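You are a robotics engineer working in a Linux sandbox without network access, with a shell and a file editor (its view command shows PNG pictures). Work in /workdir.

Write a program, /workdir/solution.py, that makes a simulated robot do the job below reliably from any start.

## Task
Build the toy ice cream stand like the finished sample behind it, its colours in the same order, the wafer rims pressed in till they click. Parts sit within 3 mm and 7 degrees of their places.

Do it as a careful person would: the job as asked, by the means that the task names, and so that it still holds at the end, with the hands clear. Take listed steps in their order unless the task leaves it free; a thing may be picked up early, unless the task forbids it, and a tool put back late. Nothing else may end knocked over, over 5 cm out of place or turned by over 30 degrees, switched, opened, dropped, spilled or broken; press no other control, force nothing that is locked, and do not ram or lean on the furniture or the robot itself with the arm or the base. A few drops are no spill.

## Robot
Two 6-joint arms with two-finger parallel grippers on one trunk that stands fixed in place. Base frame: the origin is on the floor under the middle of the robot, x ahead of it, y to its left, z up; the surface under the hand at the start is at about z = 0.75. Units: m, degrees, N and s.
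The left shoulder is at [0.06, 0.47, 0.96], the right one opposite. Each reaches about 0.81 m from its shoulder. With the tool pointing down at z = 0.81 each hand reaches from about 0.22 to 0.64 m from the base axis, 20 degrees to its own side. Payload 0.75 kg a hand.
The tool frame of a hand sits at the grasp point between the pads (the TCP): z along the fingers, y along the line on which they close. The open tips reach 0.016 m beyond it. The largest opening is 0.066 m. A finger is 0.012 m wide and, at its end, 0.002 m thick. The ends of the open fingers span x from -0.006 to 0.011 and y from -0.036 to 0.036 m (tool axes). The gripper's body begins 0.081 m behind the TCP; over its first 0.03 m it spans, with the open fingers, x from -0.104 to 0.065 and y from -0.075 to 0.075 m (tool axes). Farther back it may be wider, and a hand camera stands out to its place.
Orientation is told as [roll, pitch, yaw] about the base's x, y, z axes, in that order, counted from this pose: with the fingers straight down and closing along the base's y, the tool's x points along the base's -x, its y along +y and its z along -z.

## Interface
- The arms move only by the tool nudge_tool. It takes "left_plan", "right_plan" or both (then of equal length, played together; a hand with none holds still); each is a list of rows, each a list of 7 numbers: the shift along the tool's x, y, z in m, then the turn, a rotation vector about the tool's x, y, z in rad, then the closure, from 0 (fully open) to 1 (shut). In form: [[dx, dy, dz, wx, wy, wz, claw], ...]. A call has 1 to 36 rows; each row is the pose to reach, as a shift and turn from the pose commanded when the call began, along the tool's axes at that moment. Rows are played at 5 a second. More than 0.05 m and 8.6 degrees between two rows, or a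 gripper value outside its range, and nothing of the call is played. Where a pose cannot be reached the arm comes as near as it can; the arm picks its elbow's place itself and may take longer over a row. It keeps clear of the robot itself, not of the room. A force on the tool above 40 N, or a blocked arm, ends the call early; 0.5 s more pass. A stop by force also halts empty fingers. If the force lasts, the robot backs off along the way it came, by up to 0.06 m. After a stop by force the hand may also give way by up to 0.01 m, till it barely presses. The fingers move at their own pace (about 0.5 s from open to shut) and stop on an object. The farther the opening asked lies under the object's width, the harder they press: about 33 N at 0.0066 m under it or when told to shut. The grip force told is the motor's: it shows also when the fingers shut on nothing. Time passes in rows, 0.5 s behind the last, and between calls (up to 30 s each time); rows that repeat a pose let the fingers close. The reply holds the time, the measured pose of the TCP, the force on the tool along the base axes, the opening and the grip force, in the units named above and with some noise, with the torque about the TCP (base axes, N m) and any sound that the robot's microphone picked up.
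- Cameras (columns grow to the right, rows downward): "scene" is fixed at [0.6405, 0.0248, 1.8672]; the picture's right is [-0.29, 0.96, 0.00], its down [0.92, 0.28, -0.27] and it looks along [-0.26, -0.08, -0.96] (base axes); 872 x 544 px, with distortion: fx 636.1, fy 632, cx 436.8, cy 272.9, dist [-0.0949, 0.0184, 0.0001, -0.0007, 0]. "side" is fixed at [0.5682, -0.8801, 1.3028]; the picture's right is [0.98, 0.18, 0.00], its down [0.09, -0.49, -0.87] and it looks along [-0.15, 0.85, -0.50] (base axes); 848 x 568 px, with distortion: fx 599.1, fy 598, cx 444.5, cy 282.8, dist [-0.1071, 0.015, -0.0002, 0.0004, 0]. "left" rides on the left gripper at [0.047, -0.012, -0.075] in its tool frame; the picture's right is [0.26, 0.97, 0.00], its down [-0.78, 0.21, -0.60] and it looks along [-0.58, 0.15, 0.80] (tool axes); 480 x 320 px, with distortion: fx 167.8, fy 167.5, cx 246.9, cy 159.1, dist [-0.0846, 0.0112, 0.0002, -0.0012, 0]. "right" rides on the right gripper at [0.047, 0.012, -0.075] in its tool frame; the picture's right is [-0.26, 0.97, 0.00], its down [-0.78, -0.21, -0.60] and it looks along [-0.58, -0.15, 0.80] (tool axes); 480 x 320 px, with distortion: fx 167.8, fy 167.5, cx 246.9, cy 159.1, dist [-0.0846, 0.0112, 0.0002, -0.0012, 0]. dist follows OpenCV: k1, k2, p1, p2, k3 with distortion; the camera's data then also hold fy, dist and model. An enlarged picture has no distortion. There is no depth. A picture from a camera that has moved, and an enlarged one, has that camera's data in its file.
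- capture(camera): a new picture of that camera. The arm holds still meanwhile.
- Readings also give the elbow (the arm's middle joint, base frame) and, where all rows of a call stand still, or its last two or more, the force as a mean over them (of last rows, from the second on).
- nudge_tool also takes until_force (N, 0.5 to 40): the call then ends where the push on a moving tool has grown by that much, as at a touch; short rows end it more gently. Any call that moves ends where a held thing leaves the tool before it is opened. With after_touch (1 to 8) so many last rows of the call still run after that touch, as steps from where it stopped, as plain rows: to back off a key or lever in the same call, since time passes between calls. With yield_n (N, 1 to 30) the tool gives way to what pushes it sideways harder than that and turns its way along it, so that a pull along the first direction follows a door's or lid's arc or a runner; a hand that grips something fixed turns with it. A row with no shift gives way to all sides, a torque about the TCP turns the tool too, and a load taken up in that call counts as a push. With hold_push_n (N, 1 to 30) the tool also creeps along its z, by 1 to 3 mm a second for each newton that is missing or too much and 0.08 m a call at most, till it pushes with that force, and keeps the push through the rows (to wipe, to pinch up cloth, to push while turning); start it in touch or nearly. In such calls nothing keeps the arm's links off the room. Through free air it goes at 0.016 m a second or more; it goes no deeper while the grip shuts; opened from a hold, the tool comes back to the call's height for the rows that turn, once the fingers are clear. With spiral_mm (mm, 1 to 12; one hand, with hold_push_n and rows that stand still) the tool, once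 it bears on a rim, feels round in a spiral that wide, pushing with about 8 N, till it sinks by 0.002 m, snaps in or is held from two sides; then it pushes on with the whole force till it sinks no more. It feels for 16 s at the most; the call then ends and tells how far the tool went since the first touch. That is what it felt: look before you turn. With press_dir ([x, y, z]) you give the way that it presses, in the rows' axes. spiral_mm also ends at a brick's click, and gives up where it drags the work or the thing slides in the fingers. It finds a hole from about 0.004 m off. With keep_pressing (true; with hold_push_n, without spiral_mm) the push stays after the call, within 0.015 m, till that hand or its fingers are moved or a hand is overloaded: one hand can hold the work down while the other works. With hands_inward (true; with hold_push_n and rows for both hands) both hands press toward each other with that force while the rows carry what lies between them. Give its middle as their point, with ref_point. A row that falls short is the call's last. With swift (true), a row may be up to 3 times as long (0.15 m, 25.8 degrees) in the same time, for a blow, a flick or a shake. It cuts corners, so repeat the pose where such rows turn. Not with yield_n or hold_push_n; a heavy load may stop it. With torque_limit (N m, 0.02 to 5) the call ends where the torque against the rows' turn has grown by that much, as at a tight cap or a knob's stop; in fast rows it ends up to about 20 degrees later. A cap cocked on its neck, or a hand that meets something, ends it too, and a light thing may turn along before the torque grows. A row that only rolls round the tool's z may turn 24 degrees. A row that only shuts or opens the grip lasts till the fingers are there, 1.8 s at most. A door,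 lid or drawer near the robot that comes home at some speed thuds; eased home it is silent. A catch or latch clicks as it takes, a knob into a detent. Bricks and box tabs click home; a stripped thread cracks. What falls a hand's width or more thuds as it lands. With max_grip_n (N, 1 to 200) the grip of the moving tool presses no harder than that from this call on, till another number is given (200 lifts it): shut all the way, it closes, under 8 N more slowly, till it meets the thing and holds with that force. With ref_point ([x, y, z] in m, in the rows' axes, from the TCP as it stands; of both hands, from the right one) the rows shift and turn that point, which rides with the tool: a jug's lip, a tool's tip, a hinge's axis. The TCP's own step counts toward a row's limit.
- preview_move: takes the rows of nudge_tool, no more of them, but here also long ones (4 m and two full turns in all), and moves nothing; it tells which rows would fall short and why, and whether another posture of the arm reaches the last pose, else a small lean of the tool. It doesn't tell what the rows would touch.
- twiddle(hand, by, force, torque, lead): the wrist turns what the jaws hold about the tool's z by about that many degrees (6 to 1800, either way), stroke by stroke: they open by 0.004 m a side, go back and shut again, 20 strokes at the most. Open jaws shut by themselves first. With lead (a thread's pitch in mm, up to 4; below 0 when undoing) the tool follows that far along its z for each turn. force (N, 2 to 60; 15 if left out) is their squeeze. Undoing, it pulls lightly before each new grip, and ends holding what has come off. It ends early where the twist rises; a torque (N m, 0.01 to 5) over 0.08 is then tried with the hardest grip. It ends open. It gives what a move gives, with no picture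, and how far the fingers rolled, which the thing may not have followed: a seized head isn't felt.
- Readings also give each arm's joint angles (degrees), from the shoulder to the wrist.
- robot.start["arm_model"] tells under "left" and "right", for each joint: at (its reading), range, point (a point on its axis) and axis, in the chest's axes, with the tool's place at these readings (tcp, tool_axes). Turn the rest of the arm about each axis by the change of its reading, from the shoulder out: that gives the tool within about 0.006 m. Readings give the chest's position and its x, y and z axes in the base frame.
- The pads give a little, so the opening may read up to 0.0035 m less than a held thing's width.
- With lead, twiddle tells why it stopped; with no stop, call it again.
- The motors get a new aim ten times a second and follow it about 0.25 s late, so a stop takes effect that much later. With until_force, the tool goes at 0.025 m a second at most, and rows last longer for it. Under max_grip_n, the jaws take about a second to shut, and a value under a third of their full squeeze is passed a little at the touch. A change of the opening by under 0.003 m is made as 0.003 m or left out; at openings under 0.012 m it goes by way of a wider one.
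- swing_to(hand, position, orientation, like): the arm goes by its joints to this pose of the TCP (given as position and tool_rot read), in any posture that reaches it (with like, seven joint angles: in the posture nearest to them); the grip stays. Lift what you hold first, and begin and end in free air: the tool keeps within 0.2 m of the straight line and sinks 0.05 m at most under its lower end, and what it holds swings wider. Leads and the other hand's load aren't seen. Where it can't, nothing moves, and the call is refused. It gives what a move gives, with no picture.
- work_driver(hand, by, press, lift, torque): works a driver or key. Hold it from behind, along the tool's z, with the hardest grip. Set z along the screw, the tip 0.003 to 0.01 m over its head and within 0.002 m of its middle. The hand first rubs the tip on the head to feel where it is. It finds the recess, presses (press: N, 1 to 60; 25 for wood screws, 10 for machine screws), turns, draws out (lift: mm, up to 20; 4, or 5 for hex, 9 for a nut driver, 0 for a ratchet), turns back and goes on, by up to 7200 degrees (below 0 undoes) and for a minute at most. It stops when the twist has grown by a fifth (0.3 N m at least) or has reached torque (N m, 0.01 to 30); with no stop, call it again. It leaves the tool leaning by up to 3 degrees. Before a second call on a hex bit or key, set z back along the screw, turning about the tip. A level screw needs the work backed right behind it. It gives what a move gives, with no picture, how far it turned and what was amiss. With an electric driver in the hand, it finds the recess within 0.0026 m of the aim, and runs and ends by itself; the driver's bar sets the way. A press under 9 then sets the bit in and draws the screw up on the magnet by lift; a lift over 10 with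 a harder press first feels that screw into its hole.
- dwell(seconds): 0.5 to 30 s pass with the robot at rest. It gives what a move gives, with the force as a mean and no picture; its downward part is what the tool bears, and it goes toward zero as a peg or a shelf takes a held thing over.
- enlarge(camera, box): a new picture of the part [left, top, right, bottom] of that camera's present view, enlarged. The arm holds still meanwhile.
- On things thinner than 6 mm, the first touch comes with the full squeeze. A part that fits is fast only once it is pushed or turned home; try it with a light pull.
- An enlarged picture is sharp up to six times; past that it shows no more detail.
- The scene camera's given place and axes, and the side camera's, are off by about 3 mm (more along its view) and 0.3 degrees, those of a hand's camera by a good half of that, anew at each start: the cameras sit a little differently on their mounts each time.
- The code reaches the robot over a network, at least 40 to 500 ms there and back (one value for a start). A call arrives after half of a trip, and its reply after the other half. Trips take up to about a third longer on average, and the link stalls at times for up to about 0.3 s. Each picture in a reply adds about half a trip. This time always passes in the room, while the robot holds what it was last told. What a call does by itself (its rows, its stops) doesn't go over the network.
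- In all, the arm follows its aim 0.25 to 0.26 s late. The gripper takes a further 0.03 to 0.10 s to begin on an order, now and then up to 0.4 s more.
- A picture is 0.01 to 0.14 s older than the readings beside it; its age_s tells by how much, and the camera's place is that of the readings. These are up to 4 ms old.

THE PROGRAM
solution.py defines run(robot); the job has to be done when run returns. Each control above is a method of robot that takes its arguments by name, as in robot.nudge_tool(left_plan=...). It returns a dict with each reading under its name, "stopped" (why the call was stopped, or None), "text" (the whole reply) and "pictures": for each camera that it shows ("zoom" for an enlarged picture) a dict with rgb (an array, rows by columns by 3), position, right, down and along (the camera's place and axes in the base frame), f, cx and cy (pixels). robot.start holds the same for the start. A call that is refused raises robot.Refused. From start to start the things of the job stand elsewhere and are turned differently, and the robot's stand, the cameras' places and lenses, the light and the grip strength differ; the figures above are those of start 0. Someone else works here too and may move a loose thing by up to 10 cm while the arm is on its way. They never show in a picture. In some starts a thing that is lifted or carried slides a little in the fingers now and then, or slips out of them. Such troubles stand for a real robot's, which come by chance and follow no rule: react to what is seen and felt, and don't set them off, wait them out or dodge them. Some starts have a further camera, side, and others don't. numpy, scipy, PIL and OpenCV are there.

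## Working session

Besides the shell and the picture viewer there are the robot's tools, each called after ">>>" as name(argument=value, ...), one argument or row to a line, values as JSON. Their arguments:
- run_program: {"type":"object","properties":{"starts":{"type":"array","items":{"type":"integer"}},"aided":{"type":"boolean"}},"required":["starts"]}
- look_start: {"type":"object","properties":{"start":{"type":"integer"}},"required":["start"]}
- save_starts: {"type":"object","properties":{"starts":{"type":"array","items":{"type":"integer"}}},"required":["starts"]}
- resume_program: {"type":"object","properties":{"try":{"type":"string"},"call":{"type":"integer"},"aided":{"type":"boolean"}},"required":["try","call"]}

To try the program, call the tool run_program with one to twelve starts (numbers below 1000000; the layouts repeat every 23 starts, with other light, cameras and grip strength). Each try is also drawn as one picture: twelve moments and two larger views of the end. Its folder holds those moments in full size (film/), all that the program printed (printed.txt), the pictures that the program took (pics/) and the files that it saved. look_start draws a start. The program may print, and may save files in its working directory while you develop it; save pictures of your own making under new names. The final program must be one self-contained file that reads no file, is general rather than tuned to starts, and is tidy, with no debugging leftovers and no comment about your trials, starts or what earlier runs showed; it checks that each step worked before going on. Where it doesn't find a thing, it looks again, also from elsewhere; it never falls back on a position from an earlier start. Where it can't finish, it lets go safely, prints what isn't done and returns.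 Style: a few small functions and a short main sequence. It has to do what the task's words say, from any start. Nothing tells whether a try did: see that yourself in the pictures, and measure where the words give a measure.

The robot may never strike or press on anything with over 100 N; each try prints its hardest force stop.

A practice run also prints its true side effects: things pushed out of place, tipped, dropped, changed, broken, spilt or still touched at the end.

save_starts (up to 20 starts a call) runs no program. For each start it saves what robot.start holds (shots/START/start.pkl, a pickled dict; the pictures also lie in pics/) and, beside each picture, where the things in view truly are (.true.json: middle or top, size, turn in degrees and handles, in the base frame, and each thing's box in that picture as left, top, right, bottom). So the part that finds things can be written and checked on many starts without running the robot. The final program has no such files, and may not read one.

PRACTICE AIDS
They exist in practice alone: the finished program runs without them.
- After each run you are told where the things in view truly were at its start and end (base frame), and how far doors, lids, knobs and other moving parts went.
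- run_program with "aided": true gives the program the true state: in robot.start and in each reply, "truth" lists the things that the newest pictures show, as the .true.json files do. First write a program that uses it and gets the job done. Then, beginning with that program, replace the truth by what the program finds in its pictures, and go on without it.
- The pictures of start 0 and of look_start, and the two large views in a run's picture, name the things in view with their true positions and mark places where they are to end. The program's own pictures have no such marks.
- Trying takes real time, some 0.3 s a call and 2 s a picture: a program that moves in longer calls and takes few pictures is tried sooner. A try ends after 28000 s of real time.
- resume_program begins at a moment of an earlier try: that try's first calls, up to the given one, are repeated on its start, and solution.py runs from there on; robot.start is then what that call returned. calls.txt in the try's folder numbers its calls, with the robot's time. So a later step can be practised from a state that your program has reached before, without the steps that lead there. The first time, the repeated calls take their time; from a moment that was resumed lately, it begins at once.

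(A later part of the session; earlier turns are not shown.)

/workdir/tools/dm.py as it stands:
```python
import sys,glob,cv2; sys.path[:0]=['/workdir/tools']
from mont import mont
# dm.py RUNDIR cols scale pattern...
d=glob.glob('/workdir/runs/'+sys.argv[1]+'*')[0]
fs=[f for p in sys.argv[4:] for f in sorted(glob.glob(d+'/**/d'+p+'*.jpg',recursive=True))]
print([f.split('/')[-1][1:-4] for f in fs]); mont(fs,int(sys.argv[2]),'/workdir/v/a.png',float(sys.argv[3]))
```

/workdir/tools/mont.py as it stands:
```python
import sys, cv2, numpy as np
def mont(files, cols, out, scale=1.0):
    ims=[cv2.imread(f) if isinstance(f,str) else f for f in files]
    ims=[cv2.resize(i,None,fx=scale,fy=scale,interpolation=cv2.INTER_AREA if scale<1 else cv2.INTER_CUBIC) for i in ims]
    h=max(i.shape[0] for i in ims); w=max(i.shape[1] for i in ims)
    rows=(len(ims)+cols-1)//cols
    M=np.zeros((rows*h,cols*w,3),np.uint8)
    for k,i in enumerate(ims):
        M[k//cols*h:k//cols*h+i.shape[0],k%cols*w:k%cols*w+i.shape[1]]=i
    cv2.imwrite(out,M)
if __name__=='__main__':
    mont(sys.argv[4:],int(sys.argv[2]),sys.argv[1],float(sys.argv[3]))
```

View /workdir/v/a.png

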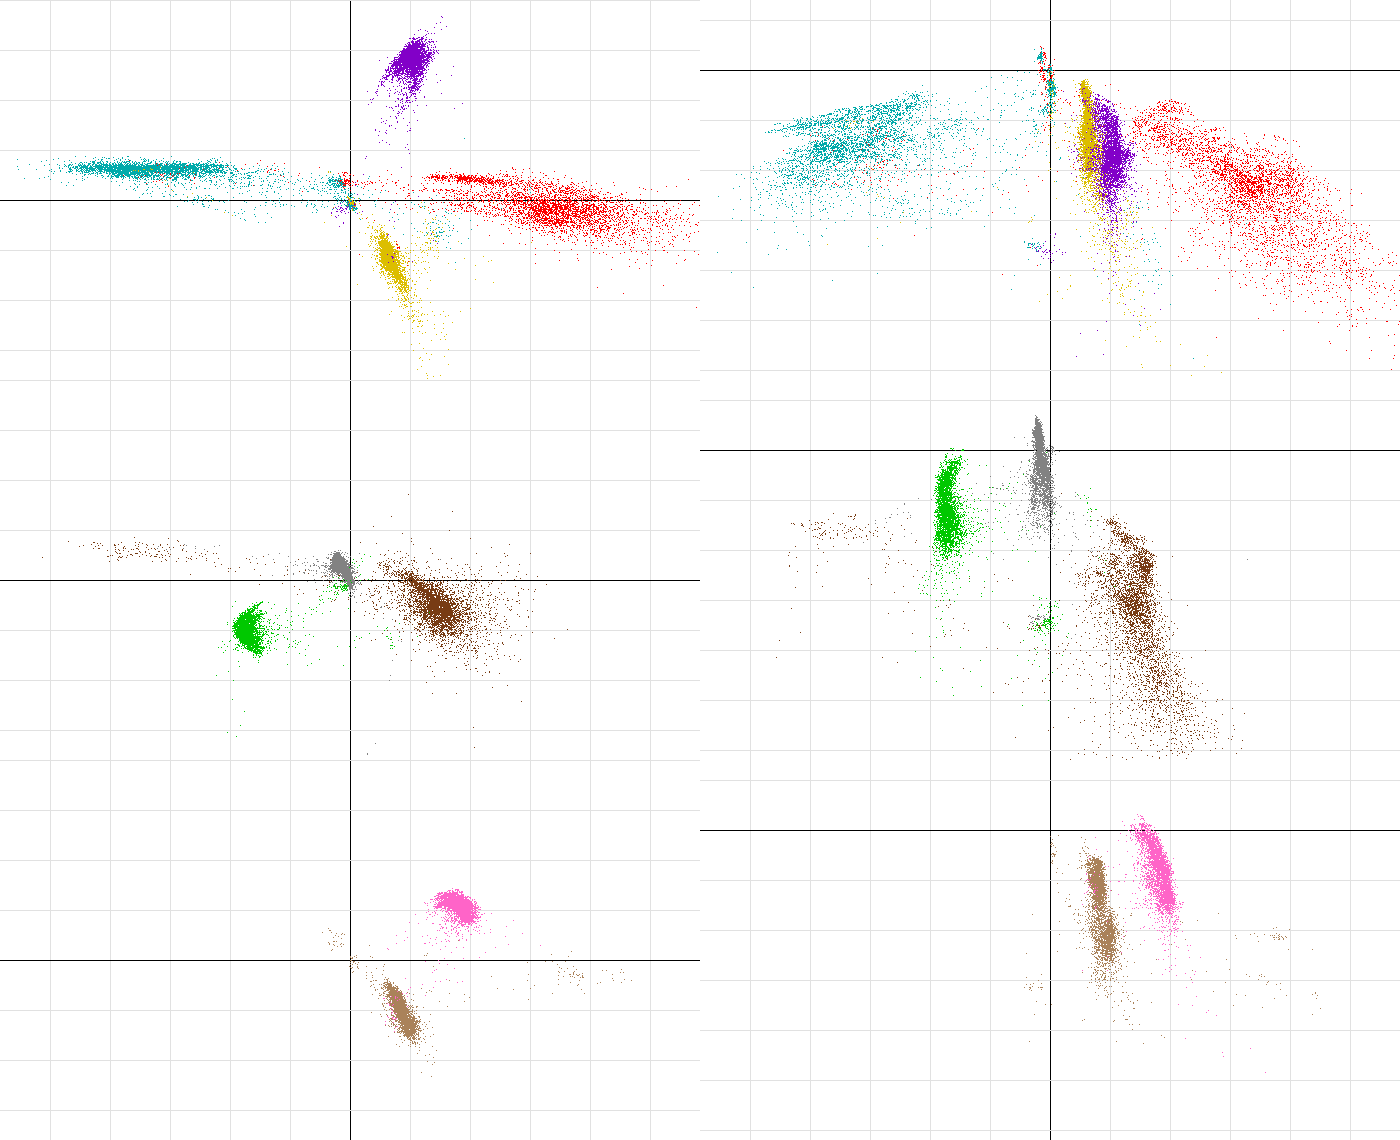

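```bash
cd /workdir && cat tools/fake.py; echo -----; cat tools/t_cal.py; echo ----; cat dev/collect.py | head -60
```

```text
import sys; sys.path[:0]=['/workdir/tools']
from dbg import *
class Fake:
    def __init__(s,n):
        s.d=pickle.load(open(f'/workdir/runs/010_start{n}/data.pkl','rb')); s.start=s.d['start']; s.n=0
    def capture(s,camera): return {'pictures':{'scene':s.d['scene']}}
    def enlarge(s,camera,box):
        s.n+=1
        p=s.d['scene']; v=View(p); W,H=v.size
        c=cv2.undistortPoints(((np.reshape(box,(2,1,2))-v.centre)/v.focal).astype(float),np.eye(3),v.dist)[:,0]
        f=min(W/abs(c[1,0]-c[0,0]),H/abs(c[1,1]-c[0,1])); m=c.mean(0); cx,cy=W/2-m[0]*f,H/2-m[1]*f
        X,Y=np.meshgrid((np.arange(W)-cx)/f,(np.arange(H)-cy)/f); P=apply(v.T,np.stack([X,Y,np.ones_like(X)],-1))
        out=cv2.remap(p['rgb'],v.project(P).astype(np.float32),None,cv2.INTER_CUBIC)
        for t in s.d['tiles']:
            u=np.stack([X*t['f']+t['cx'],Y*t['f']+t['cy']],-1).astype(np.float32); ok=((u>1)&(u<np.array(t['rgb'].shape[1::-1])-2)).all(-1)
            if ok.any(): out[ok]=cv2.remap(t['rgb'],u,None,cv2.INTER_CUBIC)[ok]
        return {'pictures':{'zoom':dict(rgb=out,position=p['position'],right=p['right'],down=p['down'],along=p['along'],f=f,cx=cx,cy=cy)}}
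if __name__=='__main__':
    ims=[]
    for n in range(46,58):
        r=Fake(n); v=View(r.d['scene']); 
        out=[(t['name'],t['centre']) for t in truth(n-46) if not v.shows(v.project(np.array(t['centre'])),15) and abs(t['centre'][1])<.62 and 'croc' not in t['name']]
        print(n,v.eye,int(v.focal[0]),len(r.d['tiles']),out)
        print('   ',*[np.round(norm(np.array(x)[:3])*1000,1) for x in r.d['settle'][5]],'|',*[np.round(norm(np.array(x)[:3])*1000,1) for x in r.d['settle'][13]])
    for n,c in ((51,(.377,-.247)),(55,(.602,-.269)),(55,(.369,-.328)),(46,(.624,-.232)),(51,(.541,.199)),(57,(.641,.03))):
        r=Fake(n); v=View(r.d['scene']); p=v.project(np.array([*c,.776])); w=.055*v.scale(np.array([*c,.776]))
        ims.append(r.enlarge('scene',[*(p-[w*1.6,w]),*(p+[w*1.6,w])])['pictures']['zoom']['rgb'][:,164:-164,::-1])
    mont(ims,3,'v/a.png',.75)
-----
import sys; sys.path[:0]=['/workdir/tools']
from fake import *
K={'stand base':'base','cone deck':'deck','stand pillar':'pillar','wafer cone':'cone','wafer rim':'rim','ice cream scoop':'scoop','wooden cone stand':'rack','peg board':'board'}
class F2(Fake):
    def __init__(s,n):
        super().__init__(n); s.start['pictures']['scene']=s.d['scene']; s.h={h:[x for x in s.d['hand'] if x[0]==h] for h in SIDES}
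    def capture(s,camera): return {'pictures':{camera:s.d['scene'] if camera=='scene' else s.cur}}
def one(n):
    t0=time.time(); r=F2(n); cam=Camera(r); cam.look([]); known=[Thing(*k) for k in pickle.load(open(f'v/known{n}.pkl','rb'))]
    arms=[Arm(r,h) for h in SIDES]; views=[]; txt=[]
    for a in arms:
        vs=[]
        for _,q,gap,pic in r.h[a.name]: a.q=q; r.cur=pic; vs.append(a.look(known))
        seen=first_errors(a,vs,known); views+=vs; txt.append(str([int(s[2]*100) for s in seen]))
    t1=time.time()
    sv=[cam.zoom(np.array([x,y,.76]),.2) for x in (.33,.6) for y in (-.3,.3)]
    bodies=[known[:14]]+[[t] for t in known[14:]]
    res=[]
    def err():
        tr=[t for t in truth(n-46) if K.get(t['name']) not in (None,'cone') and t.get('tilt',0)==0]
        A=np.array([min([t for t in known[14:] if t.kind==K[x['name']]],key=lambda t:norm(t.middle[:2]-x['centre'][:2])).middle[:2] for x in tr])@[1,1j]; B=np.array([x['centre'][:2] for x in tr])@[1,1j]
        k=np.polyfit(A,B,1); return 'scale %.2f%% rms %.2f'%((abs(k[0])-1)*100,np.sqrt(np.mean(np.abs(np.polyval(k,A)-B)**2))*1000)
    e0=err(); m0=[a.errors[12:15]*1000 for a in arms]
    q=adjust([cam,*arms],views+sv,bodies)
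    txt.append(f'\n   {q:.2f} {e0} -> {err()} mount {m0[0]} {m0[1]} -> {arms[0].errors[12:15]*1000} {arms[1].errors[12:15]*1000} t {t1-t0:.0f} {time.time()-t1:.0f}')
    mont([draw(v,known,1) for v in views],4,f'v/c{n}.png')
    pickle.dump(([(t.kind,t.T,t.colour) for t in known],cam.errors,[a.errors for a in arms]),open(f'v/cal{n}.pkl','wb'))
    return str(n)+' '.join(txt)
if __name__=='__main__':
    from multiprocessing import Pool
    cv2.setNumThreads(1)
    for x in Pool(2).imap(one,[int(a) for a in sys.argv[1:]] or range(46,58)): print(x)
----


import pickle
PARK=np.array([30,-28,116,0,92,0])*DEG
POSES=np.array([(-21,-5,122,0,63,0),(-10,6,116,-42,53,-150),(-55,34,72,20,43,-120),(-64,4,117,35,61,-60),(-32,26,80,0,93,-22),(-39,25,86,-6,35,0),(-60,28,76,0,77,90),(-27,4,121,16,20,129)])*DEG
def run(robot):
    arms=[Arm(robot,h) for h in SIDES]; out=dict(start={k:v for k,v in robot.start.items() if k!='pictures'},tiles=[],hand=[],settle=[])
    out['start']['pictures']={h:robot.start['pictures'][h] for h in SIDES}
    for a in arms: a.follow(joint_line(a.q,PARK*a.mirror(a.side)))
    r=robot.capture(camera='scene'); out['scene']=r['pictures']['scene']; out['truth']=r['truth']
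    v=View(out['scene']); W,H=v.size
    px=v.project(np.array([(x,y,z) for x in np.arange(.18,.8,.02) for y in np.arange(-.5,.62,.02) for z in (.75,.8)]+[(.72,y,.94) for y in (-.15,0,.15)]))
    px=px[v.shows(px)]; w=int(.43*v.scale(np.array([.45,0,.75]))); h=int(w*H/W)
    lo,hi=px.min(0),px.max(0)
    for x in np.linspace(max(0,lo[0]-4),min(W,hi[0]+4)-w,int(np.ceil((hi[0]-lo[0])/(w-12)))).astype(int):
        for y in np.linspace(max(0,lo[1]-4),min(H,hi[1]+4)-h,int(np.ceil((hi[1]-lo[1])/(h-12)))).astype(int):
            if ((px>(x,y))&(px<(x+w,y+h))).all(1).sum()>4:
                out['tiles'].append(robot.enlarge(camera='scene',box=[int(x),int(y),int(x+w),int(y+h)])['pictures']['zoom'])
    for a in arms:
        a.read(robot.dwell(seconds=.5))
        for i,p in enumerate(POSES*a.mirror(a.side)):
            a.follow(joint_line(a.q,p)); T=a.tool_at(p); e=[]
            for k in range(6 if i==5 else 0):
                e.append(untwist(a.T@inv(T),T[:3,3])); a.move(T)
            out['settle'].append(e or [untwist(a.T@inv(T),T[:3,3])])
            pic=robot.capture(camera=a.name)['pictures'][a.name]
            out['hand'].append((a.name,a.q,a.gap,pic))
        a.follow(joint_line(a.q,PARK*a.mirror(a.side)))
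    pickle.dump(out,open('data.pkl','wb'))
```

```bash
cd /workdir && awk '/PICK cone/{f=1} f' runs/023_start0/log.txt | grep -v "shares\| at \[" | cut -c1-170 | sed -E 's/ +/ /g' | head -90
```

```text
#316 t=479 cpu=58 PICK cone brown [318.8 332.6 761.5] tilt 71 left w 54.8 lean 30 tool 41 q [-46.3 38.4 102.6 22.6 77.6 21.1]
 #321 refit cone [ 0.2 -0.2 0.7][ 0. -0.1 0.1] share 0.95 
 #323 refit cone [ 0. -0.1 -0. ][ 0.1 -0.6 0.3] share 0.96 
 #328 in_hand gap 51.4/54.8 [-0.2 0.4 3.1][0.1 0.3 0.4] share 0.99
#328 PUT base [457.9 83.4 775.7]
 #331 in_hand gap 51.4/54.8 [-0. -0.1 -0. ][ 0.1 -0.1 0.3] share 0.52
 #331 refit deck [ 0. -0.2 -0. ][-0. 0. -0.2] share 0.98 
 #331 lower q [-33.5 42.3 57.9 -30.1 81.1 93.5] tool 30
 #334 in_hand gap 51.4/54.8 [ 0.2 0. -0.1][ 0.3 0.2 -0.2] share 0.81
 #334 refit deck [1. 0.2 0.1][ 0. 0. -0.2] share 0.78 
 sits_at True [-0.5 -0.9 -0.2][0. 0.1 0.4]
 #338 refit cone [ 1.1 0.4 -1.3][ 1.8 -3.5 1.2] share 0.91 
 #338 refit deck [-1. -0.2 0. ][-0. -0. 0.1] share 0.72 
 sits_at False [ 1.2 -0.9 -1.5][-0.2 -4.1 61.4]
Trying again: the cone does not sit in its place
 #341 survey new: [] missing []
 TRUE base [0.455, 0.018, 0.758] -91.0 de(0,0,73;0,0) pi(108,-0,44;0,0) pi(-108,0,44;0,0) co(-68,-0,61;0,0)
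#341 t=531 cpu=66 PICK cone brown [457. 171. 761.3] tilt 72 left w 54.8 lean 40 tool 32 q [-44.8 29.1 116.4 69. 17.2 89.5]
 #346 refit cone [ 0.3 -0.2 1.5][-0.5 0.1 0.2] share 0.97 
 #348 refit cone [-0.1 0. -0.5][-1. 0.3 0.3] share 0.96 
 #353 in_hand gap 51.8/54.8 [-0.9 0.3 1.8][-0.6 0.6 -0.3] share 0.96
#353 PUT base [455.8 -52.8 775.8]
 #358 in_hand gap 51.8/54.8 [0. 0.2 0.4][ 0.2 -0.1 -0.1] share 0.73
 #358 refit deck [ 0.7 0.6 -0. ][0. 0. 0.2] share 0.71 
 #358 lower q [-50.5 39.2 67.5 -13.2 35.2 20.2] tool 41
 #362 in_hand gap 51.7/54.8 [-0.3 0. 0.5][ 0.4 -0.4 0.1] share 0.76
 #362 refit deck [ 0.6 0.1 -0. ][0. 0. 1.5] share 0.56 
 sits_at True [-2.4 -0.9 0.4][-0.7 0.2 -1.9]
 #366 refit cone [-0.6 1.3 -0.3][0.9 0.6 0.3] share 0.79 
 #366 refit deck [-0.7 -0.1 -0. ][ 0. 0. -1.3] share 0.88 
 sits_at True [ 0.3 -0.2 0.1][ 0.9 0.3 119.7]
 #368 survey new: [] missing []
 TRUE base [0.455, 0.018, 0.758] -91.0 de(0,0,73;0,0) pi(108,1,44;0,0) pi(-108,0,44;0,0) co(68,0,61;0,0) co(-68,-0,61;0,0)
#368 t=586 cpu=70 PICK cone brown [457.9 81.8 808.9] tilt 4 left w 47.5 lean 10 tool 6 q [-42.5 49.5 52.3 -5.4 81.1 109.1]
 #373 refit cone [ 6. -7.9 -6. ][-8.1 -5.9 -0.7] share 0.61 
 #376 refit cone [-1.4 -3.1 2.1][-2.2 1.5 -1.1] share 0.56 
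 sits_at False [ 7.4 -2.8 -4.8][-11.9 -2.5 59.6]
 #385 in_hand gap 42.7/47.5 [1. 0.4 0.2][ 1.3 -6.6 -0.4] share 0.45
#385 PUT base [458.3 83.8 775.7]
 #389 in_hand gap 42.7/47.5 [-0.2 0.9 -2. ][ 1.1 0.7 -0.6] share 0.53
 #389 refit deck [-0.1 -1.4 -0. ][ 0. 0. -0.3] share 0.72 
 #389 lower q [-43.6 42.2 51.4 -0.9 84.3 48.1] tool 4
 #392 in_hand gap 42.7/47.5 [ 0.1 0.3 -1.2][ 0.5 -0.6 -0.6] share 0.52
 #392 refit deck [-2.6 2.8 0.1][ 0. -0. 0.7] share 0.76 
 sits_at False [ 4.7 -3.6 0.9][-0.9 0.4 -0. ]
 #397 in_hand gap 42.7/47.5 [-0.7 -1.1 6.1][ 0.9 -6.3 -1.6] share 0.58
 #397 refit deck [ 2.6 -1.8 -0. ][-0. 0. -0.5] share 1.00 
 #397 lower q [-45.6 42. 52.3 4.6 84.1 -14.1] tool 5
 #404 in_hand gap 42.7/47.5 [ 0.3 -0.2 0.2][-0.1 -1.5 -0.4] share 0.59
 #404 refit deck [-5.8 0.2 0. ][ 0. -0. 0.1] share 0.84 
 sits_at False [ 7.6 0.5 -0.6][-0.6 -1.4 0.2]
 #410 in_hand gap 42.7/47.5 [ 0.2 -0.2 0.2][-0.2 -1. -0. ] share 0.50
 #410 refit deck [ 5.5 -0.5 0. ][ 0. 0. -0.2] share 1.00 
 #410 lower q [ -42.2 43.8 48.2 -5.4 89.3 -127.8] tool 6
 #417 in_hand gap 42.3/47.5 [-0. -0. -0.][ 0. -0. -0.] share 0.04
Trying again: the cone does not sit in the fingers as it should
 #421 lower q [-12.1 -10.7 134.8 -5.7 60.1 -94.9] tool 6
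 #431 survey new: [('cone', [296.0, 359.0, 762.0], 72)] missing []
 TRUE base [0.455, 0.017, 0.758] -91.0 de(-1,-1,73;0,0) pi(108,-0,44;0,0) pi(-108,-1,44;0,0) co(67,-1,61;0,0)
#431 t=690 cpu=79 PICK cone brown [295.6 359.3 762.4] tilt 72 left w 54.8 lean -40 tool 32 q [ 5.6 11.3 156.2 -87.9 31. 158.9]
 #435 refit cone [-0. 0.2 -0.5][-0.3 0. 0.1] share 1.00 
 #437 refit cone [ 0.1 -0.1 0.2][-0.1 0.1 0.1] share 1.00 
 #442 in_hand gap 51.2/54.8 [-1.9 0.3 1.9][ 0.8 3.3 -0.3] share 1.00
#442 PUT base [458.2 83.1 775.8]
 #446 in_hand gap 51.2/54.8 [-2.2 -1. 5.7][-0.6 -6.4 -1.1] share 0.89
 #446 refit deck [-1.2 -0.1 0. ][-0. -0. 0.1] share 0.70 
 #446 lower q [ -39. 23. 93.9 -26.2 32.9 -138.6] tool 37
 #449 in_hand gap 51.2/54.8 [ 0.2 -0.1 0.1][-0.1 -2. -0.1] share 0.96
 #449 refit deck [-0.8 0.3 0.1][-0. 0. 0.1] share 0.81 
 sits_at False [-0.1 1.3 -3.7][1.7 1.1 0.1]
 #454 in_hand gap 51.2/54.8 [-2.8 2.5 3.1][1.9 4.9 2.3] share 1.00
 #454 refit deck [ 1.9 -0.4 0. ][-0. -0. -0.1] share 0.78 
 #454 lower q [-28.5 43.4 60.6 -44.9 83.5 -75.7] tool 45
 #457 in_hand gap 51.2/54.8 [-1. 0.3 0.3][0.5 3.2 0.2] share 1.00
 #457 refit deck [-0.2 -0. 0. ][ 0. -0. -0.1] share 0.88 
 sits_at True [-0.2 -1. -2.7][-2.8 1.1 0.7]
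 #461 refit cone [ 5. 0.2 -3.7][ 0.8 -7.1 1.3] share 0.82 
 #461 refit deck [-0. 0.1 -0. ][-0. -0. 0.1] share 0.86 
 sits_at False [ 2.1 -0.3 -6.4][-5. -4.4 61.7]
Trying again: the cone does not sit in its place
 #464 survey new: [] missing []
 TRUE base [0.455, 0.017, 0.758] -91.0 de(-1,-0,73;0,0) pi(108,1,44;0,0) pi(-108,0,44;0,0) co(67,0,61;0,0) co(-69,-0,61;0,0)
#464 t=755 cpu=86 PICK cone brown [458.5 81.7 804.1] tilt 6 left w 47.5 lean 0 tool 6 q [ -45.3 42.7 66.2 3.7 66.6 -136.6]
 #469 refit cone [16.5 3.6 3.8][ 3.9 -12.8 -2.2] share 0.64 
 #472 refit cone [1. 2.4 3.5][ 2.2 -0.3 -0.7] share 0.59 
 sits_at False [4.2 9.6 1. ][ -6.6 -19.2 57.5]
 #481 in_hand gap 43.1/47.5 [-2.2 0.1 3.7][0.1 4.3 0.2] share 0.65
#481 PUT base [457.9 83. 775.9]
 #484 in_hand gap 43.1/47.5 [-0.3 0.2 1.3][ 0.2 0.5 -0. ] share 0.80
 #484 refit deck [ 1.3 -0.1 -0. ][0. 0. 0.1] share 0.72 
```

```bash
cd /workdir && python tools/dm.py 023_start0 3 0.62 0338_refit_cone 0373_refit 0404_refit 0442_hand 0446_hand 0461_refit_cone
```

```text
['0338_refit_cone', '0373_refit_cone', '0404_refit_deck', '0442_hand_cone', '0446_hand_cone', '0461_refit_cone']
```

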